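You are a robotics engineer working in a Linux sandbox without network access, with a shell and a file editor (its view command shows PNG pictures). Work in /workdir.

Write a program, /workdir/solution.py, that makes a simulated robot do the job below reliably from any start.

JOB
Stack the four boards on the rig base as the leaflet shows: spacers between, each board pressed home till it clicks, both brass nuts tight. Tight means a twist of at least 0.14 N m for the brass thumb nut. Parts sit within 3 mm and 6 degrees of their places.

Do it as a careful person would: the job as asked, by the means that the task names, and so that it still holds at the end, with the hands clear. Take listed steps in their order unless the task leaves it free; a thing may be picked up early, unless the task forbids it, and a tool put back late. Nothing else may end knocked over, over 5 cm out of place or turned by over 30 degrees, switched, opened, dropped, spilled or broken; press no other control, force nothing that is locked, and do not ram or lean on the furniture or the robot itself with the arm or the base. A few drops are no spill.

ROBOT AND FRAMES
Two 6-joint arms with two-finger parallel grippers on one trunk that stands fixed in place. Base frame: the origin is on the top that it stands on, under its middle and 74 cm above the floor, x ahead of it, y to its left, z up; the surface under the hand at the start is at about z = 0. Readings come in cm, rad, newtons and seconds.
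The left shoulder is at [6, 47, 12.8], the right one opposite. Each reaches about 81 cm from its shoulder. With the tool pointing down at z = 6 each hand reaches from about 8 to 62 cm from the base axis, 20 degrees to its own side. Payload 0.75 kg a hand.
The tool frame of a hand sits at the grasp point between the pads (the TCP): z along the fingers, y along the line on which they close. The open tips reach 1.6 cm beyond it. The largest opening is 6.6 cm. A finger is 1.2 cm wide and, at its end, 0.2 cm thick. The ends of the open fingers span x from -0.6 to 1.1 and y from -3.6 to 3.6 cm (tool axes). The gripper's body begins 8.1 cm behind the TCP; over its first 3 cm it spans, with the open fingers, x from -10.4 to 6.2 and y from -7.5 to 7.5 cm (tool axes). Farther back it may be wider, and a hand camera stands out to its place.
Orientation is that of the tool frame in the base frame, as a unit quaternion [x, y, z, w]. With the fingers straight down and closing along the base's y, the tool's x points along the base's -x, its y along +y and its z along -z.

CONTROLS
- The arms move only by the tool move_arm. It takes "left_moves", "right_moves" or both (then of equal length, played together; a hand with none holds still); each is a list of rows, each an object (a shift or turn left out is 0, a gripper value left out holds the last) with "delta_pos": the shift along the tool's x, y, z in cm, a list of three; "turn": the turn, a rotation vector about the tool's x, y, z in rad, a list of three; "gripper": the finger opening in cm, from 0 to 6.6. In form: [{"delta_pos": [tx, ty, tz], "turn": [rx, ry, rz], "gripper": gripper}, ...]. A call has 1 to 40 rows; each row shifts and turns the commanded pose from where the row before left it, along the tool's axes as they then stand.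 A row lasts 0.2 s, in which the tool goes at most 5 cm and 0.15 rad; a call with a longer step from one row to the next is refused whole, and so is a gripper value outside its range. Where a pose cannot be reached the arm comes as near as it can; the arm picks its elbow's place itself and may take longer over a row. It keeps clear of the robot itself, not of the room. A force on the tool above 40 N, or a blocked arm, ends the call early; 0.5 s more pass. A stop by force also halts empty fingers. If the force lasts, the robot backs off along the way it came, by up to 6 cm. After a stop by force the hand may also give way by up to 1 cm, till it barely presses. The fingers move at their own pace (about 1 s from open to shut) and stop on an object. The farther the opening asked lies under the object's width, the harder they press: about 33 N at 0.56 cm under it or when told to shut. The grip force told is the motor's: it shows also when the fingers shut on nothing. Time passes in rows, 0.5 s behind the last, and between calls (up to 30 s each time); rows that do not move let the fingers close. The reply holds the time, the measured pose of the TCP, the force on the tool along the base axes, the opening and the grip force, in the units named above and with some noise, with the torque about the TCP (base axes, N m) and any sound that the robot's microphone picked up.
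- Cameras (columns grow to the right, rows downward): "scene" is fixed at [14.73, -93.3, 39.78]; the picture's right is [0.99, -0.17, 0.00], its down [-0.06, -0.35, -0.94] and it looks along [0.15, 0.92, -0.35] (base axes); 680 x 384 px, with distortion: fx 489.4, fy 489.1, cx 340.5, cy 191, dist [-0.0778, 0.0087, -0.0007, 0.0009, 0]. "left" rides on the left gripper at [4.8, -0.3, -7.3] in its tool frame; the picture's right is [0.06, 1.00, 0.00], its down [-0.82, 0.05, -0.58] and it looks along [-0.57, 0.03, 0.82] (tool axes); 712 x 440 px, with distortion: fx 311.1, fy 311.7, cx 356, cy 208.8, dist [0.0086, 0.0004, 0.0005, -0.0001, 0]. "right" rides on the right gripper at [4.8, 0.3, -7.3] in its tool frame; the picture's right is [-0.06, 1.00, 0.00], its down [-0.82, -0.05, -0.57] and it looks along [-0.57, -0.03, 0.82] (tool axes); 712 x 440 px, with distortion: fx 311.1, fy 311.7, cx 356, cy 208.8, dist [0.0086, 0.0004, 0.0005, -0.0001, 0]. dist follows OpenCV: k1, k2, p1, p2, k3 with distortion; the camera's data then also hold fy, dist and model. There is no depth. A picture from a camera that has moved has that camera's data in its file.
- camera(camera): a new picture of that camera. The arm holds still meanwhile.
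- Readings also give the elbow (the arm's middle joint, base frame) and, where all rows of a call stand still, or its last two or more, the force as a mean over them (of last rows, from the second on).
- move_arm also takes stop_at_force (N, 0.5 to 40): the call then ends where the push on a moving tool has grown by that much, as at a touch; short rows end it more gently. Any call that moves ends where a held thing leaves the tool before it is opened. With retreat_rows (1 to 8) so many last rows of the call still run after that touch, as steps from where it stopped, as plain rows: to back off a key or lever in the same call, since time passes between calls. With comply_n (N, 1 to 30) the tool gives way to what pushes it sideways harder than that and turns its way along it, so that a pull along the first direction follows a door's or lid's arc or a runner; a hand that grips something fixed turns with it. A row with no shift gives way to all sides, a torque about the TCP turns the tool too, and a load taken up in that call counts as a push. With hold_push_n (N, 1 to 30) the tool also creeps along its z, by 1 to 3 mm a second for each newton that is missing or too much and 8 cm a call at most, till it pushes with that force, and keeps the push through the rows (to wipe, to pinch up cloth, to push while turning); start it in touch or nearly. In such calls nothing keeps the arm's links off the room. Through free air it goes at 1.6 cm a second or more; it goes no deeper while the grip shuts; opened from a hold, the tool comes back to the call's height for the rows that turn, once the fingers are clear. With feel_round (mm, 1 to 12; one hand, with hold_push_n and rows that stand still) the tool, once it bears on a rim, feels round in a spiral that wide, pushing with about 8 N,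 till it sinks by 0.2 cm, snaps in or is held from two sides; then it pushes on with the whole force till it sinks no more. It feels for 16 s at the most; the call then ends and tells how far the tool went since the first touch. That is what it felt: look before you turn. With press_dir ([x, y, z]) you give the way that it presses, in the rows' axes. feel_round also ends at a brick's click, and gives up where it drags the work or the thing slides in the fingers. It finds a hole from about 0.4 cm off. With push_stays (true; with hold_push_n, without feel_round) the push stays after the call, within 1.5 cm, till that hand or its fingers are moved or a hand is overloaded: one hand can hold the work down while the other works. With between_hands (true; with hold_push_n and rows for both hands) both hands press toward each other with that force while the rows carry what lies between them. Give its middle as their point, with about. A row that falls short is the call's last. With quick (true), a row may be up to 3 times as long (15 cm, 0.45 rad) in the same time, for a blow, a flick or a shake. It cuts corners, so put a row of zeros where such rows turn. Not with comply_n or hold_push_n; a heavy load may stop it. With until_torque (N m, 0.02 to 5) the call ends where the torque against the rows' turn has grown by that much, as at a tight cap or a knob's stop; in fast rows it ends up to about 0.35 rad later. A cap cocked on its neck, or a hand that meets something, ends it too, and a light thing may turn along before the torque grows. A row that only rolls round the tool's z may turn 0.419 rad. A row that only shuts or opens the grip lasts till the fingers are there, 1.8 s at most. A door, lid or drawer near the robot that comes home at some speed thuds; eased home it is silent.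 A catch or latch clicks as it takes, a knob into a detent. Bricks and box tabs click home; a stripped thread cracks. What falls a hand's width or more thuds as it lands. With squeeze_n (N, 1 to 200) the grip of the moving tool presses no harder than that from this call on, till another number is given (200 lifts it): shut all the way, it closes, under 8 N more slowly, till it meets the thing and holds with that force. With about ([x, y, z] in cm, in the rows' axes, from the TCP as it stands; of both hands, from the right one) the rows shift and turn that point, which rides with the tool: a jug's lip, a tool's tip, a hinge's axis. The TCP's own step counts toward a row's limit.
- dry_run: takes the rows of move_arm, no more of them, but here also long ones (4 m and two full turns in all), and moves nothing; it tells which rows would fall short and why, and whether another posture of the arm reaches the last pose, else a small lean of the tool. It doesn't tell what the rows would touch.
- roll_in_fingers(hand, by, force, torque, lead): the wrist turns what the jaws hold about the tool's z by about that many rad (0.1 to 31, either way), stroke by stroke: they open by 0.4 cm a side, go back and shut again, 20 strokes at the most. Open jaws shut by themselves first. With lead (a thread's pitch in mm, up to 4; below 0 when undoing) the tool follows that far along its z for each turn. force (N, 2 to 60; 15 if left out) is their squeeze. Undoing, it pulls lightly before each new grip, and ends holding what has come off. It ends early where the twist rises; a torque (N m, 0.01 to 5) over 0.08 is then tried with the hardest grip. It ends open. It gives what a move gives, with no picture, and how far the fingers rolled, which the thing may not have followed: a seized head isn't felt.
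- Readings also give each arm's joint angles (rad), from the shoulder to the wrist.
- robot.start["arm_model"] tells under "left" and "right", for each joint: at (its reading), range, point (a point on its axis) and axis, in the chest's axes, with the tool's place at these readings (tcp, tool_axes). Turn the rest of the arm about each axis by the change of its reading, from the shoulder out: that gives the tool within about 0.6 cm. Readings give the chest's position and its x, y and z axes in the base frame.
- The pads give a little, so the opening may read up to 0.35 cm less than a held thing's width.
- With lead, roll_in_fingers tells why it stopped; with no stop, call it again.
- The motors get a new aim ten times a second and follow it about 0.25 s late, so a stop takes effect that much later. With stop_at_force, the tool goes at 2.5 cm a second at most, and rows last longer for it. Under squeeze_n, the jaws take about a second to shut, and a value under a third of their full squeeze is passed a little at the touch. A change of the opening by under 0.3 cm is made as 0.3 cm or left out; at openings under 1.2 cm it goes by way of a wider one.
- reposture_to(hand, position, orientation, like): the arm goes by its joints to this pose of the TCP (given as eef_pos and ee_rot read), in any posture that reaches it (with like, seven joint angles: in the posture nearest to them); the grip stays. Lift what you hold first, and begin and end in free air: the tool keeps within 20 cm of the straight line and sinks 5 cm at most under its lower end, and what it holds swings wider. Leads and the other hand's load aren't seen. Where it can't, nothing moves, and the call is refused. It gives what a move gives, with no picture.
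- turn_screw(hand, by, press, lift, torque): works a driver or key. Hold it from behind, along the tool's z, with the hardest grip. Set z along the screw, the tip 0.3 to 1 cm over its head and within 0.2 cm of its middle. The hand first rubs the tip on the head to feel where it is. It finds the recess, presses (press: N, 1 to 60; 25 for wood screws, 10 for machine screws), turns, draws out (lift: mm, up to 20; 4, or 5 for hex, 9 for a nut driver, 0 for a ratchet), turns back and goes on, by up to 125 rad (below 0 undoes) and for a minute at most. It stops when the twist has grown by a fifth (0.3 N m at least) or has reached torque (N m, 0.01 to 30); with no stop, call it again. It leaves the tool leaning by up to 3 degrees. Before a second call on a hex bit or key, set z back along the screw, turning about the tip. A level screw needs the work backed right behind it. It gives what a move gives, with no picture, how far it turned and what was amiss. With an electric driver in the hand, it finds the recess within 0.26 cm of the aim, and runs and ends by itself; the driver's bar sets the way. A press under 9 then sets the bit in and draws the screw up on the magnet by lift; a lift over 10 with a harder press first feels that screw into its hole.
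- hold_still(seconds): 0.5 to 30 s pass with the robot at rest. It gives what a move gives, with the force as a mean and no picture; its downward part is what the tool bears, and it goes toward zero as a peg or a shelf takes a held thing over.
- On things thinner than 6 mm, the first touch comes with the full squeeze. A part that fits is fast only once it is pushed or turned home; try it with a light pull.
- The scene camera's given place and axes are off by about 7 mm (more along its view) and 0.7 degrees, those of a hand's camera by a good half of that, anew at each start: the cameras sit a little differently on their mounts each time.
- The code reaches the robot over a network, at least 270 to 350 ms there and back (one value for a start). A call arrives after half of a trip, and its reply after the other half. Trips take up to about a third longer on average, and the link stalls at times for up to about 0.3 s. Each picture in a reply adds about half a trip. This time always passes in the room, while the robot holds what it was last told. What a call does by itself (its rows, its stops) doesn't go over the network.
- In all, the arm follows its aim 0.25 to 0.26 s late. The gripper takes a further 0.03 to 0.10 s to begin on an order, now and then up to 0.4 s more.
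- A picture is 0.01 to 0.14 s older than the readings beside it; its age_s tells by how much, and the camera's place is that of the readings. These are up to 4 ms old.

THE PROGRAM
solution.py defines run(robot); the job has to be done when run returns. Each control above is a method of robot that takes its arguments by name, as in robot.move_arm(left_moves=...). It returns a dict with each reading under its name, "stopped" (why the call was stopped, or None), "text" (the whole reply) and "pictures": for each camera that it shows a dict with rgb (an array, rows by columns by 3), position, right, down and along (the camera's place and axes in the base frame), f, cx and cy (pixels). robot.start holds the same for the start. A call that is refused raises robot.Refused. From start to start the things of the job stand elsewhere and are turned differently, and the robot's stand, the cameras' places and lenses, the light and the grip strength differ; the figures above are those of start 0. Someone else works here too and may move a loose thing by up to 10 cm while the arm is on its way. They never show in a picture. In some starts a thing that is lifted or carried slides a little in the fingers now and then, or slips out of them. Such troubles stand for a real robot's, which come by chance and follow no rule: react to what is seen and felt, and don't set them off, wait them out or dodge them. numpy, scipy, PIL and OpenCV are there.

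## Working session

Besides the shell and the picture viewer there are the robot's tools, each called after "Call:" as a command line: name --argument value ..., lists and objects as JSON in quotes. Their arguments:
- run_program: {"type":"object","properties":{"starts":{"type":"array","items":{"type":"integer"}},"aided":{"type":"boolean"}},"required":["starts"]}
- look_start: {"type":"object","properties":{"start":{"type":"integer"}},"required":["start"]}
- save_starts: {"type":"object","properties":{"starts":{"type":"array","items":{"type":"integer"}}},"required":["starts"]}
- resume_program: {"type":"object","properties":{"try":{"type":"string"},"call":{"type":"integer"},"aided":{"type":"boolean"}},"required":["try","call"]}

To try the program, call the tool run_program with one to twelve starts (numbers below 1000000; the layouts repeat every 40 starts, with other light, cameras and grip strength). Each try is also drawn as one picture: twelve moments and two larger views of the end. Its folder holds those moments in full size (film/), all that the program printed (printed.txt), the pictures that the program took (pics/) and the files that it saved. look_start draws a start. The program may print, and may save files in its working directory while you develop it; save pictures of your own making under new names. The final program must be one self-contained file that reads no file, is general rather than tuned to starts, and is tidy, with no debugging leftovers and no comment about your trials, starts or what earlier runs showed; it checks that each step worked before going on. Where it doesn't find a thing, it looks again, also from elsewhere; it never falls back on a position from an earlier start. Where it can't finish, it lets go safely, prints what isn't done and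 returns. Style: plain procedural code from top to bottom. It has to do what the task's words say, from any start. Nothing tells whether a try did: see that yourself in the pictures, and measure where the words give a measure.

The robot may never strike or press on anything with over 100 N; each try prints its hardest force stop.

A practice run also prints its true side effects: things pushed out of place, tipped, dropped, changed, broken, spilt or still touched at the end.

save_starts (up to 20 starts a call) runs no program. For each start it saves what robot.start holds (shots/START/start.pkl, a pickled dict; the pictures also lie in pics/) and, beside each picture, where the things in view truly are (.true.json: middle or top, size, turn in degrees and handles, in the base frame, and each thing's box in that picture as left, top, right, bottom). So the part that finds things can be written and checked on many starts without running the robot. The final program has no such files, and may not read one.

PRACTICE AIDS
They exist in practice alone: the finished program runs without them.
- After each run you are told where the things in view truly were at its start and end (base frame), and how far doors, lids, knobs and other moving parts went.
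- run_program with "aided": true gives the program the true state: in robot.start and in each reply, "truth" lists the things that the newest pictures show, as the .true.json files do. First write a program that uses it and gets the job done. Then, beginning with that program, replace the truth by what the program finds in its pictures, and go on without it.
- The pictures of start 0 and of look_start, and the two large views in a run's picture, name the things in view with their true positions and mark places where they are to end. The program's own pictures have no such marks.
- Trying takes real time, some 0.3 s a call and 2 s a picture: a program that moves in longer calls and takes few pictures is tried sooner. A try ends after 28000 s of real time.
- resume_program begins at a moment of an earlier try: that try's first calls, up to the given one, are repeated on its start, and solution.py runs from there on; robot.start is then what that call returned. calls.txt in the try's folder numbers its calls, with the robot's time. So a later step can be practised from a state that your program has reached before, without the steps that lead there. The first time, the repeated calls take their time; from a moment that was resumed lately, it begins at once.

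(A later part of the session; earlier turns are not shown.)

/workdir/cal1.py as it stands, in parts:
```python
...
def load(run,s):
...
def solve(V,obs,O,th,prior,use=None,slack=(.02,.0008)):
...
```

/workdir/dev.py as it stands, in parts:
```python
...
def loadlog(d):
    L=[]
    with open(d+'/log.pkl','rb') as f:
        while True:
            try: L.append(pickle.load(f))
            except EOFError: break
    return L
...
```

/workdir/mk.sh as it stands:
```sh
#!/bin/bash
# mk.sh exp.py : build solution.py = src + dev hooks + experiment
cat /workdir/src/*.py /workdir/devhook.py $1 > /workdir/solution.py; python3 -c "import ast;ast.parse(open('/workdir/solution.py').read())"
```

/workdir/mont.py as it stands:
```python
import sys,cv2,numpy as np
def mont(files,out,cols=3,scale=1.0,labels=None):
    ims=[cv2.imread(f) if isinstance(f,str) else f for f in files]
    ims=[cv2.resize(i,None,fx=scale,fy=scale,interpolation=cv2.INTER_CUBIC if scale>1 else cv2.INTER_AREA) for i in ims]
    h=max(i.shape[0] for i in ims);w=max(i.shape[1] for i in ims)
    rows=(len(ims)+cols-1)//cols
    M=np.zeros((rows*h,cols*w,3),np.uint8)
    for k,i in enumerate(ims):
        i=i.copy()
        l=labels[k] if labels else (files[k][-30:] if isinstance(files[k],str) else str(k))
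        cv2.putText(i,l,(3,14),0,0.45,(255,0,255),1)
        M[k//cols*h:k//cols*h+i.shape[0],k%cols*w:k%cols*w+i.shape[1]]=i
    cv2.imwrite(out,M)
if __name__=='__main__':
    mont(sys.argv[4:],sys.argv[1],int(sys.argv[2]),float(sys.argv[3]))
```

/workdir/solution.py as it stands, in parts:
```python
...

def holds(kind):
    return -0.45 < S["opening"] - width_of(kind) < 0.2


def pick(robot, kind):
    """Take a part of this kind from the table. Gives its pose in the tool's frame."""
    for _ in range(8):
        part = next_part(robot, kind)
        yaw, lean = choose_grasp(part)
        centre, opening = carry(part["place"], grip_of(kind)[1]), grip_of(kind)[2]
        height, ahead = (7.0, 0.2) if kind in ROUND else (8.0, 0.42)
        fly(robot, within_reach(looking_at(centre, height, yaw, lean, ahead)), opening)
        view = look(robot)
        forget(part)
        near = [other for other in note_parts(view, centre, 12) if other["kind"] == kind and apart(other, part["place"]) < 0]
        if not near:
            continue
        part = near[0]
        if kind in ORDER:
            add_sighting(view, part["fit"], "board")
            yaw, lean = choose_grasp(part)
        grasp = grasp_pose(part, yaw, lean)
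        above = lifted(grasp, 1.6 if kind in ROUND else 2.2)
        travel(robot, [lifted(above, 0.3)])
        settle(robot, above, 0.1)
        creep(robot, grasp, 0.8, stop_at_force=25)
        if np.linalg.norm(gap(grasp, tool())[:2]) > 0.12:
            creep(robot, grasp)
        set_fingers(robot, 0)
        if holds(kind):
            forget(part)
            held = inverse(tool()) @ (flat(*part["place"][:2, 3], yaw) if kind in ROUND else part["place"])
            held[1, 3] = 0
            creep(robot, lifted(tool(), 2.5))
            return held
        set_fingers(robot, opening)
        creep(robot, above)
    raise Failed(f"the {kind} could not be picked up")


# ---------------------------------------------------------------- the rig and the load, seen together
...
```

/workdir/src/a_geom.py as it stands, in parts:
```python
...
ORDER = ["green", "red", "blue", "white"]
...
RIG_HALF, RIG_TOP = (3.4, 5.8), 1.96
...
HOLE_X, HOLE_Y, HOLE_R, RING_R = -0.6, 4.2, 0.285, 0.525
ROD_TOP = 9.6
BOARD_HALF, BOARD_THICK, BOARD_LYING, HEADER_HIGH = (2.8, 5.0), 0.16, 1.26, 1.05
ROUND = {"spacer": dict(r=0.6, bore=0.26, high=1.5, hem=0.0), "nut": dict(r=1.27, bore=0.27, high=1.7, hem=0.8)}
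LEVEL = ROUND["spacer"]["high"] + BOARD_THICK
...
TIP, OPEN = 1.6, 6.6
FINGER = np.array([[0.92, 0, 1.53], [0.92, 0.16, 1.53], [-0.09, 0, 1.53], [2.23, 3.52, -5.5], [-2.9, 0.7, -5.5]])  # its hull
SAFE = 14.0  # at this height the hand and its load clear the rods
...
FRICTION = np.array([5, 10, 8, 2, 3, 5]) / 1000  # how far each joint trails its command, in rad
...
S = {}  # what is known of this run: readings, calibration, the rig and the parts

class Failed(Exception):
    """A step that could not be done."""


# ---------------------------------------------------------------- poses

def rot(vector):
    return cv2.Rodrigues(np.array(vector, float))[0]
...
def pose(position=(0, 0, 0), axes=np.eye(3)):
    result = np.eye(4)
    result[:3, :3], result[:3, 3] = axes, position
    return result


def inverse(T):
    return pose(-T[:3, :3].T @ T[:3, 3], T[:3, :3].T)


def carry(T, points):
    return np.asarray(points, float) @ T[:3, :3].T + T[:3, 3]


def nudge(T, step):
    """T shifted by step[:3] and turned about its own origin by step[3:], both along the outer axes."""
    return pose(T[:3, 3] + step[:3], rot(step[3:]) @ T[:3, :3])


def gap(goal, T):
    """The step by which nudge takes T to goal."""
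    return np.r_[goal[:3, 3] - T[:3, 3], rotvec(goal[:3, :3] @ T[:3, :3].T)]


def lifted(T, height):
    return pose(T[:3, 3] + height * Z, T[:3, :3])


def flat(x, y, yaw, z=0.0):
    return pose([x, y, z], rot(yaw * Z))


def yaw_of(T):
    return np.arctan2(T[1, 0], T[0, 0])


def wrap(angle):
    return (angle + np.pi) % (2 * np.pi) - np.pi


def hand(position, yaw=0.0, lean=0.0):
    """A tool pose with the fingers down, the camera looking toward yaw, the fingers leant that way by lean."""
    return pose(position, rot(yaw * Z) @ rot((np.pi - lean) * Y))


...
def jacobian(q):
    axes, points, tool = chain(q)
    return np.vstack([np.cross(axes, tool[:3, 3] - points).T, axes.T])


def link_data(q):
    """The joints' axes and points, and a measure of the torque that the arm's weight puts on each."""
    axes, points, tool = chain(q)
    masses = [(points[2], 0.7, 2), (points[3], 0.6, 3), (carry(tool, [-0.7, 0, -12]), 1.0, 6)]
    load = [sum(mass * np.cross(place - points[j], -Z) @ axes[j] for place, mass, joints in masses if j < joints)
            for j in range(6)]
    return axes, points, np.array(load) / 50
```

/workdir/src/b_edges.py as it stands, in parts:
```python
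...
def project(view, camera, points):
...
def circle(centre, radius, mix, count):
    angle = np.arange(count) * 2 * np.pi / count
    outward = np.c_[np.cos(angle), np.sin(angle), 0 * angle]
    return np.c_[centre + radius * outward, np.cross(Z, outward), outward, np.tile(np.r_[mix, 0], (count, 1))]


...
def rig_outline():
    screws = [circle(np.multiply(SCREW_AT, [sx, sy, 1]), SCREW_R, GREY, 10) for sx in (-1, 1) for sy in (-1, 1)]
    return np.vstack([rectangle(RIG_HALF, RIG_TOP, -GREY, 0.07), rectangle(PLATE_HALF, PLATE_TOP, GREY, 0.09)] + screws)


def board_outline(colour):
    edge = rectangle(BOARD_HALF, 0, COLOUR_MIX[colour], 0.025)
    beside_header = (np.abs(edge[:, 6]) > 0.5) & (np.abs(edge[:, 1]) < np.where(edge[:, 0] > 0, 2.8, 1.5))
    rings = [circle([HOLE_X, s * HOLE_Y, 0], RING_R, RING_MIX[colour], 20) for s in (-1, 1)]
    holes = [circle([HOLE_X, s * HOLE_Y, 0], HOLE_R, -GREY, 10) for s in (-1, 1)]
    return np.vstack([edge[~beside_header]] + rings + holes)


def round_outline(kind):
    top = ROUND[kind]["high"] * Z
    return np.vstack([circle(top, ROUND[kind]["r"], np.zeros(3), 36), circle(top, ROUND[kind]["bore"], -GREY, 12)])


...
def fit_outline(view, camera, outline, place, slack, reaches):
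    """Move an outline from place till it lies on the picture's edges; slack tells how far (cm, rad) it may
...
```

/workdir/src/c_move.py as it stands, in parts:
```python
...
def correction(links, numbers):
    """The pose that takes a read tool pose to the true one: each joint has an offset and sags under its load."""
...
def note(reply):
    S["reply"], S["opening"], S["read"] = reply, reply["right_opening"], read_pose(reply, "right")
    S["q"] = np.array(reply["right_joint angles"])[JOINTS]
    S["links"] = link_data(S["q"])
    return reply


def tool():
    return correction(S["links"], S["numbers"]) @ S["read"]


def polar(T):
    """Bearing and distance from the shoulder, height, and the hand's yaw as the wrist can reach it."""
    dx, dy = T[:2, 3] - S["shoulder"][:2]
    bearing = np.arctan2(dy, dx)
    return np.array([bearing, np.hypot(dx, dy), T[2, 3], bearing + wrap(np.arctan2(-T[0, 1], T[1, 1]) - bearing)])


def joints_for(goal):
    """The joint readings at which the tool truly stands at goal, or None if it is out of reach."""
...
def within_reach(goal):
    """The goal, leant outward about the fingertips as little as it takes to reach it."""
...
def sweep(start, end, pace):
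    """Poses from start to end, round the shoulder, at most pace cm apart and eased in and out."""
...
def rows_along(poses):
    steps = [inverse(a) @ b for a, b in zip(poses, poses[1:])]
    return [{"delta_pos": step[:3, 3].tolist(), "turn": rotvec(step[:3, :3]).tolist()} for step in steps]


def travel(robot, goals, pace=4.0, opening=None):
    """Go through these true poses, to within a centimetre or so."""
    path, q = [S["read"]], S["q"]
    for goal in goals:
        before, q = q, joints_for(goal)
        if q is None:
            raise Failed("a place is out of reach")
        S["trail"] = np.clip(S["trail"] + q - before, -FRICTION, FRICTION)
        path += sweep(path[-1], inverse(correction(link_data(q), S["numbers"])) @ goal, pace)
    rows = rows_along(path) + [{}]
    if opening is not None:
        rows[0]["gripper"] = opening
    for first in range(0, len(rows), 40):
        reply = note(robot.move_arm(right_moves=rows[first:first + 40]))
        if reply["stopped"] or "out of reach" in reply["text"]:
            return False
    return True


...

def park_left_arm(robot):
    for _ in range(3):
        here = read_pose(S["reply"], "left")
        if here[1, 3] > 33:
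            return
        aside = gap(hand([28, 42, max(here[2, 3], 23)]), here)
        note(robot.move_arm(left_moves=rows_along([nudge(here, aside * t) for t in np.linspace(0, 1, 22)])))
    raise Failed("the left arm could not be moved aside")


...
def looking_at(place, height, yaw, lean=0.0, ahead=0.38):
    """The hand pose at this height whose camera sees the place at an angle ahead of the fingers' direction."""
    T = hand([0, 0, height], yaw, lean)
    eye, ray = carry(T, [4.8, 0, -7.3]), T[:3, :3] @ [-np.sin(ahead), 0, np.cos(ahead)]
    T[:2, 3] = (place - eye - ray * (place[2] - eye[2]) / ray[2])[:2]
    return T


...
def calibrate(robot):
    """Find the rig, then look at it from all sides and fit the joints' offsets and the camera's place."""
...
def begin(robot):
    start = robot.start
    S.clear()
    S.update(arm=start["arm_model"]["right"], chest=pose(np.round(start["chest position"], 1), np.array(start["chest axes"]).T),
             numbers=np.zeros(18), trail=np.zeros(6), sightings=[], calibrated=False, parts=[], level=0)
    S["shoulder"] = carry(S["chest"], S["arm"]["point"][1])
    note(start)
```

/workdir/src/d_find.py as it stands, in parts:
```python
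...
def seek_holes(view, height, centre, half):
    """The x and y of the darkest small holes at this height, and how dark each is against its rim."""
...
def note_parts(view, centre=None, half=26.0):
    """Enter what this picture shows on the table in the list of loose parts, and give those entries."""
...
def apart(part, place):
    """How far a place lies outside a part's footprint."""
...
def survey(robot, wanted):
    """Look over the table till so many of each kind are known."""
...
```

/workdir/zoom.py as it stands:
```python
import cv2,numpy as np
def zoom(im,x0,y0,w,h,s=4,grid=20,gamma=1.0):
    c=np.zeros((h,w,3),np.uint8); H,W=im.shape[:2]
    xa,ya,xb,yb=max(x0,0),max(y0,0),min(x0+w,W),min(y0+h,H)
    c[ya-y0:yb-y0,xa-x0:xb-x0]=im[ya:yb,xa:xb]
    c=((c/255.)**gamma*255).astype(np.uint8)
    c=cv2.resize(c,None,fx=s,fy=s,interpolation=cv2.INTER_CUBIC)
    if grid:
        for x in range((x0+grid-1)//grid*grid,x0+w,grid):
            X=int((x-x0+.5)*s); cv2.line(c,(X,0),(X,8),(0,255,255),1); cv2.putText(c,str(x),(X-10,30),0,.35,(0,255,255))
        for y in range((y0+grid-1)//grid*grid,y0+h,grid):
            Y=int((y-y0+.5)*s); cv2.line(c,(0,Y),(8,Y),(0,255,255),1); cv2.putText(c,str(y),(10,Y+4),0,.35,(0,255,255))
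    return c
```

View /workdir/tmp/a.png

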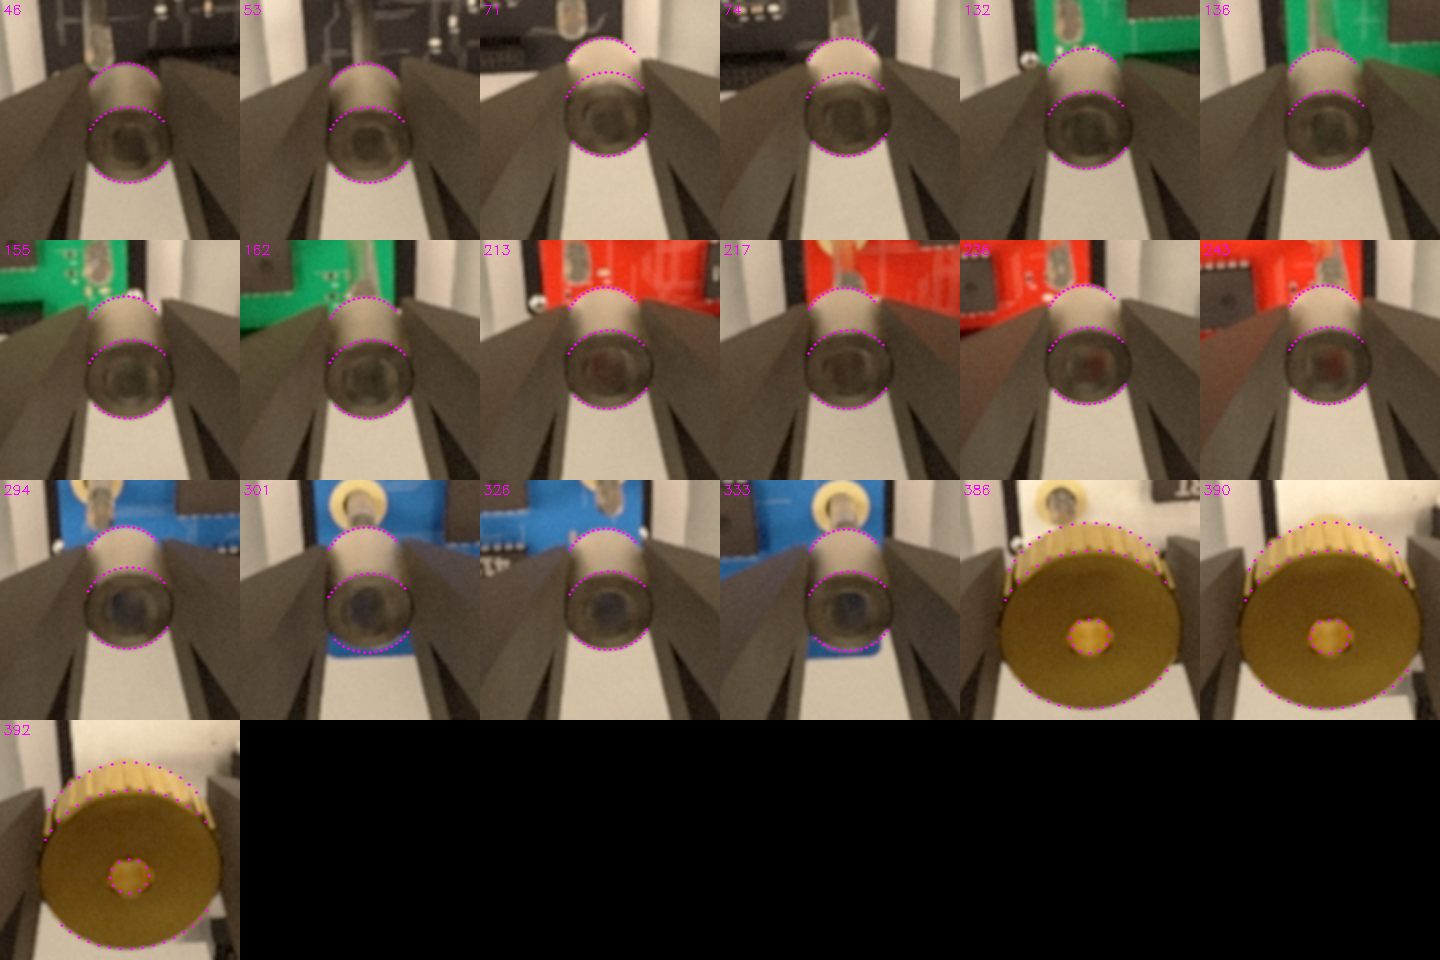

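```bash
cd /workdir; ls runs/012_start0/film runs/011_start0/film; python3 - <<'E'
from dev import *
fs=sorted(glob.glob('runs/011_start0/film/*.png'))
ims=[cv2.imread(f) for f in fs]; print(ims[0].shape)
sel=[fs[0],fs[5],fs[7],fs[8],fs[9],fs[11]]
mont([zoom(cv2.imread(f),270,0,260,300,2,0,.6) for f in sel],'tmp/a.png',3,1,[f[-12:] for f in sel])
E
```

```text
runs/011_start0/film:
00_0s.png
01_28s.png
02_64s.png
03_89s.png
04_114s.png
05_150s.png
06_204s.png
07_254s.png
08_315s.png
09_395s.png
10_488s.png
11_589s.png

runs/012_start0/film:
00_0s.png
01_28s.png
02_77s.png
03_100s.png
04_132s.png
05_192s.png
06_239s.png
07_336s.png
08_416s.png
09_514s.png
10_831s.png
11_902s.png
(400, 640, 3)
```

View /workdir/tmp/a.png

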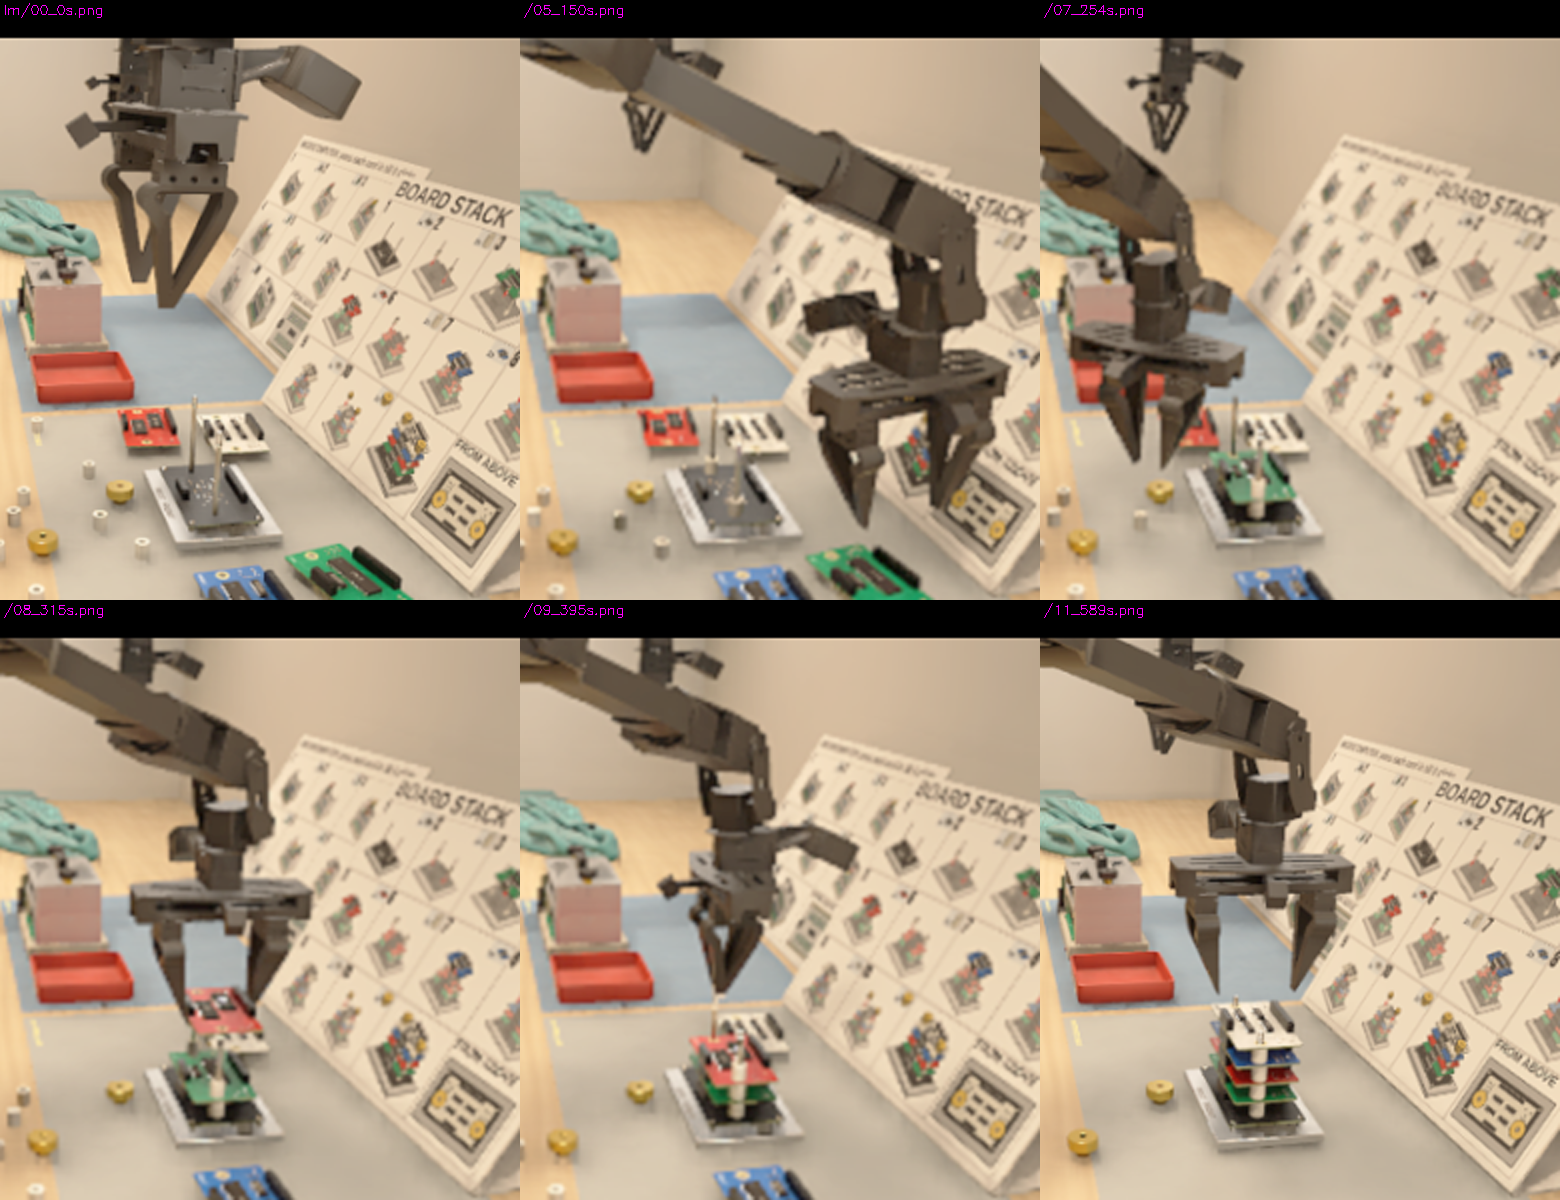

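```bash
cd /workdir; cp -r src tmp/src_bak1; python3 - <<'E'
import re
a=open('src/a_geom.py').read()
a=a.replace('''hem=0.8)}''','''hem=0.78)}''')
a=a.replace('''ROD_TOP = 9.6
''','''ROD_TOP, THREAD_TOP = 9.6, 9.05
''')
a=a.replace('''class Failed(Exception):
    """A step that could not be done."""
''','''class Failed(Exception):
    """A step that could not be done."""


class Lost(Exception):
    """The part that the hand held has left it."""
''')
open('src/a_geom.py','w').write(a)
c=open('src/c_move.py').read()
i=c.index('def travel('); j=c.index('def park_left_arm')
c=c[:i]+'''def holds(kind):
    return -0.45 < S["opening"] - 2 * (ROUND[kind]["r"] if kind in ROUND else BOARD_HALF[0]) < 0.2


def move(robot, rows, **options):
    reply = note(robot.move_arm(right_moves=rows, **options))
    if reply["stopped"]:
        S["aim"] = S["q"] + FRICTION * [0, 1, 0, 0, 0, 0]  # the command is now the measured pose, below which the arm sags
    if S["load"] and not holds(S["load"]):
        S["load"] = None
        raise Lost()
    return reply


def trail():
    """How far each joint still lags behind the angle at which it would come to rest."""
    return np.clip(S["aim"] - S["q"], -FRICTION, FRICTION)


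def travel(robot, goals, pace=4.0, opening=None):
    """Go through these true poses, to within a centimetre or so."""
    path, q, lag = [S["read"]], S["q"], trail()
    for goal in goals:
        before, q = q, joints_for(goal)
        if q is None:
            raise Failed("a place is out of reach")
        lag = np.clip(lag + q - before, -FRICTION, FRICTION)
        path += sweep(path[-1], inverse(correction(link_data(q), S["numbers"])) @ goal, pace)
    rows = rows_along(path) + [{}]
    if opening is not None:
        rows[0]["gripper"] = opening
    for first in range(0, len(rows), 40):
        reply = move(robot, rows[first:first + 40])
        if reply["stopped"] or "out of reach" in reply["text"]:
            return False
    S["aim"] = S["q"] + lag
    return True


def fly(robot, goal, opening=None):
    """Go to a true pose by way of a height at which the hand and its load clear the rods."""
    for _ in range(2):
        way = [within_reach(lifted(T, SAFE - T[2, 3])) for T in (tool(), goal) if T[2, 3] < SAFE - 0.5]
        if travel(robot, way + [goal], opening=opening):
            return
    raise Failed("the arm was stopped on its way")


def creep(robot, goal, pace=1.5, **options):
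    """A short, straight move to a true pose, with allowance for the friction in each joint that turns about."""
    before, slopes = S["q"], jacobian(S["q"])
    ahead = link_data(before + np.clip(np.linalg.solve(slopes, gap(goal, tool())), -0.4, 0.4))
    step = gap(inverse(correction(ahead, S["numbers"])) @ goal, S["read"])
    change = np.linalg.solve(slopes, step)
    lag = np.where(np.abs(change) > 0.0006, np.sign(change) * FRICTION, trail())
    step = step + slopes @ (lag - trail())
    count = int(max(np.linalg.norm(step[:3]) / pace, np.linalg.norm(step[3:]) / 0.08)) + 1
    reply = move(robot, rows_along([nudge(S["read"], step * k / count) for k in range(count + 1)]) + [{}], **options)
    if not reply["stopped"]:
        S["aim"] = lag + np.where((S["q"] - before) * np.sign(change) > 0.002, S["q"], before + change)
    return reply


def settle(robot, goal, within, tries=5):
    """Creep to a true pose till the hand is that near to it sideways."""
    for _ in range(tries):
        miss = gap(goal, tool())
        if np.hypot(*miss[:2]) < within and abs(miss[2]) < 0.15:
            return
        creep(robot, goal)


def press_down(robot, force, rows=3, **options):
    """Sink straight down till the hand pushes with this force."""
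    return move(robot, [{}] * rows, hold_push_n=force, press_dir=(-S["read"][2, :3]).tolist(), **options)


def set_fingers(robot, opening):
    S["load"] = None
    return move(robot, [{"gripper": opening}])


'''+c[j:]
c=c.replace('''    S["links"] = link_data(S["q"])
    return reply
''','''    S["links"] = link_data(S["q"])
    S["clicks"] += "snap" in reply.get("heard", "")
    return reply
''')
c=c.replace('''numbers=np.zeros(18), trail=np.zeros(6), sightings=[], calibrated=False, parts=[], level=0)
    S["shoulder"] = carry(S["chest"], S["arm"]["point"][1])
    note(start)
''','''numbers=np.zeros(18), sightings=[], calibrated=False, parts=[], level=0, load=None, clicks=0)
    S["shoulder"] = carry(S["chest"], S["arm"]["point"][1])
    note(start)
    S["aim"] = S["q"]
''')
open('src/c_move.py','w').write(c)
E
cat > src/e_job.py <<'E'


# ---------------------------------------------------------------- picking up

def grip_of(kind):
    """Where a part is taken: a point in the tool's frame, the same in the part's, and the fingers' opening."""
    if kind == "spacer":
        return np.array([0.45, 0, 0.95]), 1.0 * Z, 2.5
    if kind == "nut":
        return np.array([0.4, 0, 0.9]), 1.25 * Z, 3.8
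    return np.array([0.4, 0, 0.9]), -0.08 * Z, OPEN


def grasp_pose(part, yaw, lean):
    in_tool, in_part, _ = grip_of(part["kind"])
    return hand(carry(part["place"], in_part), yaw, lean) @ pose(-in_tool)


def close_look(part, yaw, lean):
    """The hand pose from which a part is measured just before it is taken."""
    height, ahead = (7.0, 0.2) if part["kind"] in ROUND else (8.0, 0.42)
    return looking_at(carry(part["place"], grip_of(part["kind"])[1]), height, yaw, lean, ahead)


def finger_room(part, yaw):
    """How far the open fingertips stay from the part's neighbours."""
    others = [other for other in S["parts"] if other is not part] + [dict(kind="rig", place=S["rig"])]
    reach = grip_of(part["kind"])[2] / 2
    spots = [flat(*part["place"][:2, 3], yaw) @ pose([x, s * (reach + y), 0]) for s in (-1, 1) for x in (-0.8, 0.8) for y in (0, 0.9)]
    return min(apart(other, spot) for other in others for spot in spots)


def hand_room(T, opening):
    """How far the fingers, the gripper's body and its camera stay from the stack and its rods."""
    finger = np.concatenate([np.linspace(FINGER[0], [x, 3.6, -5.5], 5) for x in (-2.9, 0, 2.3)]) + opening / 2 * Y
    body = [[x, y, -8.1] for x in (-2.9, 2.4) for y in (0, 2.5, 5, 7.5)] + [[6.2, 1, -6.8], [4, 1, -6.8], [-7, 2.5, -10], [-10.4, 2.5, -10]]
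    points = carry(inverse(S["rig"]) @ T, np.concatenate([np.vstack([finger, body]) * [1, s, 1] for s in (-1, 1)]))
    top = ROD_TOP + (1.2 if S["level"] == len(ORDER) else 0)
    return (np.abs(points) - [*RIG_HALF, top]).max(1).min()


def choose_grasp(part):
    """The hand's yaw and lean for a part: upright if it can reach, and clear of the neighbours and the stack."""
    bearing, opening = polar(part["place"])[0], grip_of(part["kind"])[2]
    if part["kind"] in ROUND:
        yaws = bearing + np.arange(-2.6, 2.61, 0.2)
    else:
        yaws = yaw_of(part["place"]) + np.array([1, -1]) * np.pi / 2
    options = []
    for yaw in yaws:
        crowding = 8 * max(0, 0.7 - finger_room(part, yaw)) + 0.2 * abs(wrap(yaw - bearing))
        for lean in np.arange(-0.3, 0.71, 0.1):
            room = min(hand_room(T(part, yaw, lean), opening) for T in (grasp_pose, close_look))
            options.append((crowding + 4 * max(0, 1.2 - room) + 6 * abs(lean), yaw, lean))
    for _, yaw, lean in sorted(options):
        grasp = grasp_pose(part, yaw, lean)
        if all(joints_for(lifted(grasp, height)) is not None for height in (0, 2.5)):
            return yaw, lean
    raise Failed(f"the {part['kind']} lies out of reach")


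def next_part(robot, kind):
    survey(robot, {kind: 1})
    known = [part for part in S["parts"] if part["kind"] == kind]
    if not known:
        raise Failed(f"no {kind} was found")
    boards = [part for part in S["parts"] if part["kind"] in ORDER]
    return min(known, key=lambda part: (part["score"] < 0.4, min([apart(board, part["place"]) for board in boards], default=0)))


def forget(part):
    S["parts"] = [other for other in S["parts"] if other is not part]


def pick(robot, kind):
    """Take a part of this kind from the table. Gives its pose in the tool's frame."""
    opening = grip_of(kind)[2]
    for _ in range(8):
        part = next_part(robot, kind)
        yaw, lean = choose_grasp(part)
        fly(robot, within_reach(close_look(part, yaw, lean)), opening)
        view = look(robot)
        forget(part)
        near = [other for other in note_parts(view, part["place"][:3, 3], 12) if other["kind"] == kind and apart(other, part["place"]) < 0]
        if not near:
            continue
        part = near[0]
        if kind in ORDER:
            yaw = min(yaw_of(part["place"]) + np.array([1, -1]) * np.pi / 2, key=lambda other: abs(wrap(other - yaw)))
        grasp = grasp_pose(part, yaw, lean)
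        above = lifted(grasp, 1.6 if kind in ROUND else 2.2)
        travel(robot, [lifted(above, 0.3)])
        settle(robot, above, 0.1)
        creep(robot, grasp, 0.8, stop_at_force=25)
        settle(robot, grasp, 0.15, 1)
        set_fingers(robot, 0)
        if holds(kind):
            forget(part)
            S["load"] = kind
            held = inverse(tool()) @ (flat(*part["place"][:2, 3], yaw) if kind in ROUND else part["place"])
            held[1, 3] = 0
            creep(robot, lifted(tool(), 2.5))
            return held
        set_fingers(robot, opening)
        creep(robot, above)
    raise Failed(f"the {kind} could not be picked up")


# ---------------------------------------------------------------- the rig and the load, seen together

def hide(view, corners):
    cv2.fillConvexPoly(view["clear"], cv2.convexHull(project(view, view["camera"], corners).astype(np.int32)), 0)


def box(half, low, high):
    return np.array([[x * half[0], y * half[1], z] for x in (-1, 1) for y in (-1, 1) for z in (low, high)])


def track_rig(view, held=None):
    """Fit the rig anew, for it is light and shifts. Tells whether it was seen."""
    view = dict(view, clear=view["clear"].copy())
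    if S["level"]:
        hide(view, carry(S["rig"], box(np.add(BOARD_HALF, 0.1), RIG_TOP + LEVEL - 0.3, RIG_TOP + S["level"] * LEVEL + 0.5)))
    if S["load"]:
        size = ROUND.get(S["load"])
        hull = box([size["r"]] * 2, 0, size["high"]) if size else box(np.add(BOARD_HALF, 0.15), -1.2, HEADER_HIGH)
        hide(view, carry(view["tool"] @ held, hull))
    fits = [fit_outline(view, view["camera"], rig_outline(), S["rig"], [0.5, 0.5, 0.1, 0, 0, 0.06], reaches)
            for reaches in ((4, 3, 2, 2), (14, 9, 6, 4, 3, 2, 2))]
    place, share, count, _ = max(fits, key=lambda fit: fit[2])
    trace("rig", share, count, gap(place, S["rig"]))
    if share > 0.6 and count > 30:
        S["rig"] = flat(*place[:2, 3], yaw_of(place))
    return share > 0.6 and count > 30


def held_outline(kind, eye):
    """The edges of a spacer or nut that show between the fingers to a camera at eye."""
    size = ROUND[kind]
    rim, hem = (circle(z * Z, size["r"], np.zeros(3), 48) for z in (size["high"], size["hem"]))
    facing = rim[:, 6:8] @ eye[:2] / np.linalg.norm(eye[:2])
    bore = circle(size["high"] * Z, size["bore"], np.zeros(3), 12)
    return np.vstack([rim[np.abs(facing) > 0.55], hem[facing > 0.55], bore[:12 * (kind == "nut")]])


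def track_load(view, held):
    """Fit the held part anew, for it may slide in the fingers. Gives its pose in the tool's frame."""
    camera, kind = inverse(view["tool"]) @ view["camera"], S["load"]
    if kind in ORDER:
        fits = [fit_outline(view, camera, board_outline(kind), held, [0.5, 0.1, 0.3, 0.04, 0.15, 0.04], (14, 9, 6, 4, 3, 2, 2))]
    else:
        outline = held_outline(kind, carry(inverse(held), camera[:3, 3]))
        fits = [fit_outline(view, camera, outline, pose(shift * X) @ held, [0.3, 0.1, 0.05, 0.01, 0.03, 0], (4, 3, 2, 2))
                for shift in np.arange(-0.6, 0.61, 0.15)]
    place, share, count, _ = max(fits, key=lambda fit: fit[2])
    trace("load", share, count, gap(place, held))
    return place if share > 0.5 else held
E
cat > src/f_run.py <<'E'


# ---------------------------------------------------------------- onto the rods

def rod_place(rod, height):
    return S["rig"] @ flat(HOLE_X, rod * HOLE_Y, 0, height)


def hand_for(held, rod, height):
    """The hand pose that puts its load on a rod (0: on both), with the load's underside at this height."""
    place = rod_place(rod, height) if rod else lifted(S["rig"], height + BOARD_THICK)
    return place @ inverse(held)


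def height_of(held):
    return (tool() @ held)[2, 3] - (BOARD_THICK if S["load"] in ORDER else 0)


def thread(robot, held, rod):
    """Slip the load over the tip of a rod (0: of both). Gives its pose in the tool's frame."""
    for _ in range(5):
        if not rod:
            aside = hand(carry(S["rig"], [-15, 0, 20]), polar(hand_for(held, rod, ROD_TOP))[3]) @ pose(3 * X)
            fly(robot, aside)
            view = look(robot)
            held = track_load(view, held)
            track_rig(view, held)
        fly(robot, hand_for(held, rod, ROD_TOP + 1.5))
        view = look(robot)
        held = track_load(view, held)
        if rod:
            track_rig(view, held)
        creep(robot, hand_for(held, rod, ROD_TOP + 0.8))
        settle(robot, hand_for(held, rod, ROD_TOP + 0.35), 0.05)
        trace("aligned", gap(hand_for(held, rod, ROD_TOP + 0.35), tool()))
        creep(robot, hand_for(held, rod, ROD_TOP - 0.6), 0.3)
        trace("down", gap(hand_for(held, rod, ROD_TOP), tool()))
        if height_of(held) > ROD_TOP - 0.28:
            press_down(robot, 5, feel_round=3)
            trace("felt", gap(hand_for(held, rod, ROD_TOP), tool()))
        if height_of(held) < ROD_TOP - 0.28:
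            return held
    raise Failed(f"the {S['load']} did not go onto the rods")


def put_spacer(robot, rod):
    held = thread(robot, pick(robot, "spacer"), rod)
    seat = RIG_TOP + S["level"] * LEVEL
    creep(robot, hand_for(held, rod, seat + 0.1))
    view = look(robot)
    track_rig(view, held)
    trace("seated", gap(hand_for(held, rod, seat), tool()))
    set_fingers(robot, 2.2)
    creep(robot, lifted(tool(), ROD_TOP + 1.5 - seat), 2.5)


def put_board(robot, colour):
    held = thread(robot, pick(robot, colour), 0)
    S["clicks"], top = 0, RIG_TOP + (S["level"] + 1) * LEVEL
    creep(robot, hand_for(held, 0, top - BOARD_THICK + 0.4))
    trace("seated", gap(hand_for(held, 0, top - BOARD_THICK), tool()))
    set_fingers(robot, OPEN)
    yaw = polar(tool())[3]
    fly(robot, hand(carry(S["rig"], 14 * Z), yaw) @ pose(-1.5 * X))
    view = look(robot)
    place, share, count, _ = fit_outline(view, view["camera"], board_outline(colour), lifted(S["rig"], top + 0.1),
                                         [0.3, 0.3, 0.3, 0.03, 0.03, 0.05], (10, 7, 5, 3, 2, 2))
    trace("board", share, count, gap(place, lifted(S["rig"], top)))
    S["level"] += 1
    set_fingers(robot, 0)
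    for force, x in [(18, 0), (28, 0), (28, 1.0), (28, -1.0)]:
        if S["clicks"]:
            break
        spot = hand(carry(S["rig"], [x, 0, top + 0.9]), yaw) @ pose([-0.4, 0, -TIP])
        creep(robot, lifted(spot, 1), 2.5)
        settle(robot, spot, 0.15, 2)
        press_down(robot, force, 10)
        trace("pressed", force, x, S["clicks"], gap(lifted(spot, -0.9), tool()))
        creep(robot, lifted(tool(), 4))


# ---------------------------------------------------------------- the nuts

def roll_rows(angle, step):
    """Rows that roll the wrist to this angle."""
    count = int(abs(angle - S["q"][5]) / step) + 1
    return [{"turn": [0, 0, (angle - S["q"][5]) / count]}] * count


def find_nut(view, near):
    holes = seek_holes(view, near[2, 3] + ROUND["nut"]["high"], near[:3, 3], 2.2)[0]
    fits = [fit_outline(view, view["camera"], round_outline("nut"), flat(x, y, 0, near[2, 3]), [0.2, 0.2, 0.1, 0, 0, 0], (5, 3, 2, 2))
            for x, y in holes[:4]]
    return max((fit for fit in fits if fit[1] > 0.45), key=lambda fit: fit[2], default=None)


def put_nut(robot, rod):
    held = thread(robot, pick(robot, "nut"), rod)
    trace("seated", gap(hand_for(held, rod, THREAD_TOP), tool()))
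    set_fingers(robot, 3.5)
    tighten(robot, rod)


def tighten(robot, rod):
    nut, stops = rod_place(rod, THREAD_TOP - 0.2), 0
    creep(robot, hand([*nut[:2, 3], GRIP_HEIGHT + 0.2], polar(tool())[3]))
    for _ in range(16):
        move(robot, roll_rows(-STROKE, 0.4))
        S["aim"][5] = S["q"][5] - FRICTION[5]
        fit = find_nut(look(robot), nut)
        if fit:
            nut[:2, 3] = fit[0][:2, 3]
        trace("nut", fit and fit[1], fit and fit[0][:3, 3], carry(inverse(tool()), nut[:3, 3]))
        settle(robot, hand([*nut[:2, 3], GRIP_HEIGHT], polar(tool())[3]) @ pose(-0.1 * X), 0.2, 3)
        move(robot, [dict(rows_along([S["read"], nudge(S["read"], -jacobian(S["q"]) @ trail())])[0], gripper=0)] + [{}] * 4)
        S["aim"] = S["q"].copy()
        trace("grip", S["opening"], carry(inverse(tool()), nut[:3, 3]))
        if not holds("nut"):
            set_fingers(robot, 3.5)
            continue
        reply = move(robot, [{"delta_pos": [0, 0, PUSH]}] + roll_rows(STROKE, 0.25), until_torque=TWIST)
        trace("rolled", S["q"][5], S["opening"], carry(inverse(tool()), nut[:3, 3]))
        if reply["stopped"]:
            stops += 1
        move(robot, [{"delta_pos": [0, 0, -0.4 if reply["stopped"] else -PUSH]}, {"gripper": 3.5}])
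        S["aim"] = S["q"].copy()
        if stops == 2:
            break
    creep(robot, lifted(tool(), 4))


GRIP_HEIGHT, STROKE, PUSH, TWIST = 10.95, 2.7, 0.7, 0.22


def build(robot):
    park_left_arm(robot)
    for view in calibrate(robot):
        note_parts(view)
    survey(robot, dict(spacer=8, nut=2, **{colour: 1 for colour in ORDER}))
    for colour in ORDER:
        for rod in (-1, 1):
            put_spacer(robot, rod)
        put_board(robot, colour)
    for rod in (-1, 1):
        put_nut(robot, rod)
    fly(robot, hand([26, -36, 25]), OPEN)


def run(robot):
    begin(robot)
    build(robot)
E
cat > devhook.py <<'E'

# ---- development hooks (never part of the final file)
import pickle, time, traceback, copy
np.set_printoptions(suppress=True, linewidth=200, precision=2)
class Spy:
    def __init__(self, robot):
        self._r = robot; self.start = robot.start; self.Refused = robot.Refused; self.n = 0; self.truth = robot.start.get('truth')
    def __getattr__(self, name):
        def call(**k):
            r = getattr(self._r, name)(**k)
            if name != 'dry_run': self.n += 1
            if isinstance(r, dict):
                if r.get('truth'): self.truth = r['truth']
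                dump('call', self.n, name, k, {a: b for a, b in r.items() if a != 'pictures'})
                if r.get('heard') or r.get('stopped'): LOG('  !', self.n, name, r.get('heard'), (r.get('stopped') or '')[:110], r.get('right_opening'))
            return r
        return call
def dump(*a):
    with open('log.pkl', 'ab') as f: pickle.dump(a, f)
def LOG(*a):
    with open('trace.txt', 'a') as f: print(*a, file=f)
def fmt(x):
    if isinstance(x, np.ndarray) and x.shape == (6,): return str((x * [10, 10, 10, 57, 57, 57]).round(1))
    if isinstance(x, (float, np.floating)): return '%.2f' % x
    return str(x)
def trace(tag, *a):
    r = S['reply']; LOG('  ', ROBOT.n, tag, *map(fmt, a), *([] if tag in ('rig', 'load', 'board', 'nut') else ['F', r['right_wrist_force'], 'Tz', r['right_ft_torque'][2]]))
_look = look
def look(robot):
    v = _look(robot); w = dict(v); w['rgb'] = cv2.imencode('.png', v['rgb'].astype(np.uint8))[1]; w.pop('clear')
    dump('view', robot.n, w, S.get('tag'), {k: v for k, v in S.items() if k not in ('reply', 'sightings')}); return v
def snap(robot):
    dump('state', robot.n, {k: v for k, v in S.items() if k != 'reply'})
def tie(robot):
    t = truths(robot, 'rig base')
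    if t: t = t[0]; S['own'] = S['rig'] @ inverse(flat(*t['centre'][:2], np.radians(t['yaw'] + 90)))
def own(p): return carry(S['own'], p)
def truths(robot, name): return [t for t in robot.truth or [] if t['name'] == name]
def tagged(name):
    f = globals()[name]
    def g(robot, *a, **k):
        old = S.get('tag'); S['tag'] = name
        if name == 'survey' and 'own' not in S: tie(robot)
        if name.startswith('put_') or name == 'tighten': snap(robot); LOG(robot.n, name, *a, 't', S['reply']['clock'])
        try: return f(robot, *a, **k)
        finally: S['tag'] = old
    globals()[name] = g
for _n in ('calibrate', 'survey', 'pick', 'thread', 'put_spacer', 'put_board', 'put_nut', 'tighten'): tagged(_n)
def restore(robot, run, n):
    global ROBOT
    robot = ROBOT = Spy(robot); robot.n = n; S.update(load=None, clicks=0)
    with open(f'/workdir/runs/{run}/log.pkl', 'rb') as f:
        while True:
            try: e = pickle.load(f)
            except EOFError: break
            if e[1] > n: break
            if e[0] == 'state': S.update(e[2])
            if e[0] == 'view': S.update(e[4])
            if e[0] == 'call' and 'right_eef_pos' in e[4]: last = e[4]
            if e[0] == 'call' and e[4].get('truth'): robot.truth = e[4]['truth']
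    note(last); S.setdefault('aim', S['q'].copy()); snap(robot); return robot
_run = run
def run(robot):
    global ROBOT
    robot = ROBOT = Spy(robot)
    try: _run(robot)
    except Exception: LOG(traceback.format_exc()); print(traceback.format_exc()[-300:])
    snap(robot); LOG('end', robot.n)
E
cat > exp/e8.py <<'E'
def run(robot):
    robot=restore(robot,'011_start0',373)
    put_nut(robot,-1); look(robot)
E
touch exp/none.py; ./mk.sh exp/e8.py
```

```text
(no output)
```

Call:
resume_program --try "011_start0" --call 373 --aided true

```text
start 0: the program ran to its end; ended at 734 s after 61 calls; force stops 0; side effects: none; picture: runs/015_start0/film.png
truly, at the start (base frame, cm): nylon spacer middle [17.9, -22.2, 0.8], turned -118.0 degrees; nylon spacer middle [25.3, -23.9, 0.8], turned -116.0 degrees; nylon spacer middle [25.8, -13.7, 0.8], turned -59.0 degrees; nylon spacer middle [16.2, -27.7, 0.8], turned -119.0 degrees; nylon spacer middle [19.0, -18.4, 0.8], turned -109.0 degrees; nylon spacer middle [28.0, -29.1, 0.8], turned -72.0 degrees; nylon spacer middle [21.8, -1.8, 0.8], turned 18.0 degrees; nylon spacer middle [18.7, -34.9, 0.8], turned 158.0 degrees; green rig board middle [42.8, -36.8, 1.1], turned -76.0 degrees; red rig board middle [33.4, -4.6, 1.1], turned -94.0 degrees; blue rig board middle [34.1, -38.7, 1.1], turned -86.0 degrees; white rig board middle [41.9, -7.4, 1.1], turned -92.0 degrees; brass thumb nut middle [27.8, -19.2, 0.9], turned -92.0 degrees; brass thumb nut middle [19.9, -27.4, 0.9], turned -171.0 degrees; thumb nut middle [28.0, 36.2, 11.4], turned -90.0 degrees; cage lid middle [28.0, 29.0, 11.5], turned -90.0 degrees
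truly, at the end (base frame, cm): nylon spacer middle [35.0, -26.1, 6.0], turned 180.0 degrees; nylon spacer middle [35.0, -26.1, 2.6], turned -120.0 degrees; nylon spacer middle [35.0, -26.1, 7.7], turned -160.0 degrees; nylon spacer middle [35.0, -26.1, 4.3], turned -112.0 degrees; green rig board middle [35.5, -21.9, 3.5], turned -89.0 degrees; red rig board middle [35.5, -21.9, 5.2], turned -89.0 degrees; blue rig board middle [35.5, -21.9, 6.9], turned -89.0 degrees; white rig board middle [35.5, -21.9, 8.6], turned -89.0 degrees; brass thumb nut middle [35.0, -26.1, 9.5], turned -88.0 degrees; brass thumb nut middle [19.9, -27.4, 0.9], turned -171.0 degrees; rig base middle [35.5, -21.9, 4.8], turned -89.0 degrees; thumb nut middle [28.0, 36.2, 11.4], turned -90.0 degrees; leaflet middle [59.8, -17.4, 13.3], turned -85.0 degrees; cage lid middle [28.0, 29.0, 11.5], turned -90.0 degrees; card stand middle [27.0, 44.0, 2.2], turned -90.0 degrees; card cage middle [28.0, 29.0, 5.8], turned -90.0 degrees
```

```bash
cd /workdir; cat runs/015_start0/trace.txt | cut -c1-200; python3 - <<'E'
from dev import *
L=loadlog('runs/015_start0')
for e in L:
    if e[0]=='call' and e[2]=='camera': print(e[1],[(t['name'][:5],t['centre'],t['yaw']) for t in e[4]['truth'] if t['name'] in('brass thumb nut','rig base') and t['centre'][2]>3])
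E
```

```text
373 put_nut -1 t 588.1
   385 load 0.79 42 [ 0.  -0.7  0.4 -0.1  0.9  0. ]
   385 rig 1.00 27 [-0.  -0.3  0.3 -0.   0.   0.3]
   386 aligned [-0.1 -0.4 -1.4  0.3 -0.5 -0.1] F [1.9, 0.1, 3.5] Tz 0.07
   387 down [-0.8 -0.1  5.7  0.2  0.2 -0. ] F [1.7, -0.7, 6.0] Tz 0.06
   387 seated [-0.8 -0.1  0.2  0.2  0.2 -0. ] F [1.7, -0.7, 6.0] Tz 0.06
388 tighten -1 t 613.3
   391 nut 0.67 [ 34.56 -26.38   9.02] [-0.12 -0.01  2.26]
   393 grip 2.29 [-0.09  0.11  2.09] F [-0.6, -0.1, -0.6] Tz -0.03
   394 rolled 2.69 2.21 [-0.32 -0.01  1.95] F [-1.7, -0.6, 7.5] Tz 0.13
   397 nut 0.69 [ 34.46 -26.4    8.79] [-0.06  0.05  2.1 ]
   398 grip 2.21 [-0.12  0.1   2.11] F [-4.0, -2.3, 1.0] Tz 0.0
   399 rolled 2.69 2.21 [-0.12 -0.09  2.02] F [-3.0, -2.6, 8.8] Tz 0.09
   402 nut 0.71 [ 34.59 -26.35   8.95] [ 0.05 -0.1   2.11]
   403 grip 2.24 [-0.05  0.1   2.15] F [-2.0, -1.5, -0.3] Tz 0.01
   404 rolled 2.69 2.21 [-0.1  -0.    2.05] F [-3.9, -1.4, 6.2] Tz 0.15
   407 nut 0.69 [ 34.62 -26.37   8.88] [-0.09 -0.03  2.23]
   410 grip 2.29 [-0.04  0.13  2.13] F [2.0, 1.7, 0.6] Tz -0.05
   411 rolled 2.69 2.21 [-0.2   0.03  2.03] F [-2.8, -1.1, 4.8] Tz 0.08
   414 nut 0.62 [ 34.65 -26.38   8.82] [ 0.19 -0.04  2.07]
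   415 grip 2.31 [0.22 0.13 2.11] F [-2.3, 1.0, -0.1] Tz -0.03
   416 rolled 2.69 2.21 [-0.    0.05  1.97] F [-4.8, -1.8, 7.0] Tz 0.07
   419 nut 0.72 [ 34.65 -26.37   8.77] [ 0.27 -0.08  2.11]
   420 grip 2.29 [0.28 0.12 2.13] F [-2.3, -0.5, -0.5] Tz -0.06
   421 rolled 2.70 2.21 [0.08 0.06 2.  ] F [-2.2, -0.4, 7.3] Tz 0.1
   424 nut 0.73 [ 34.63 -26.36   8.67] [ 0.21 -0.17  2.14]
   425 grip 2.29 [0.21 0.09 2.12] F [-2.1, 0.8, 0.9] Tz -0.07
  ! 426 move_arm None stopped in row 22 (right hand): the torque grew by the amount asked; the commanded pose is now the measured on 2.24
   426 rolled 2.27 2.24 [-0.01 -0.02  2.05] F [0.1, 0.9, 0.3] Tz -0.25
   429 nut 0.67 [ 34.65 -26.38   8.66] [ 0.19 -0.06  2.13]
   430 grip 2.34 [0.19 0.1  2.17] F [-3.1, -0.5, 0.0] Tz -0.04
  ! 431 move_arm None stopped in row 5 (right hand): the torque grew by the amount asked; the commanded pose is now the measured one 2.13
   431 rolled -2.35 2.13 [-0.56  0.18  2.19] F [5.2, 3.6, 0.7] Tz -0.34
375 [('rig b', [35.6, -21.9, 4.8], -90.0)]
377 [('rig b', [35.6, -21.9, 4.8], -90.0)]
385 [('brass', [35.1, -26.0, 12.7], -89.0), ('rig b', [35.6, -21.9, 4.8], -90.0)]
391 [('brass', [35.0, -26.2, 9.9], -89.0), ('rig b', [35.6, -22.0, 4.8], -90.0)]
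397 [('brass', [35.0, -26.2, 9.9], -28.0), ('rig b', [35.6, -22.0, 4.8], -90.0)]
402 [('brass', [35.0, -26.2, 9.8], 19.0), ('rig b', [35.6, -22.0, 4.8], -90.0)]
407 [('brass', [35.0, -26.2, 9.7], 66.0), ('rig b', [35.6, -22.0, 4.8], -90.0)]
414 [('brass', [35.0, -26.2, 9.7], 111.0), ('rig b', [35.6, -22.0, 4.8], -90.0)]
419 [('brass', [35.0, -26.2, 9.6], 155.0), ('rig b', [35.6, -22.0, 4.8], -90.0)]
424 [('brass', [35.0, -26.2, 9.5], -161.0), ('rig b', [35.6, -22.0, 4.8], -90.0)]
429 [('brass', [35.0, -26.2, 9.5], -90.0), ('rig b', [35.6, -22.0, 4.8], -90.0)]
434 [('brass', [35.0, -26.1, 9.5], -88.0), ('rig b', [35.5, -21.9, 4.8], -89.0)]
```

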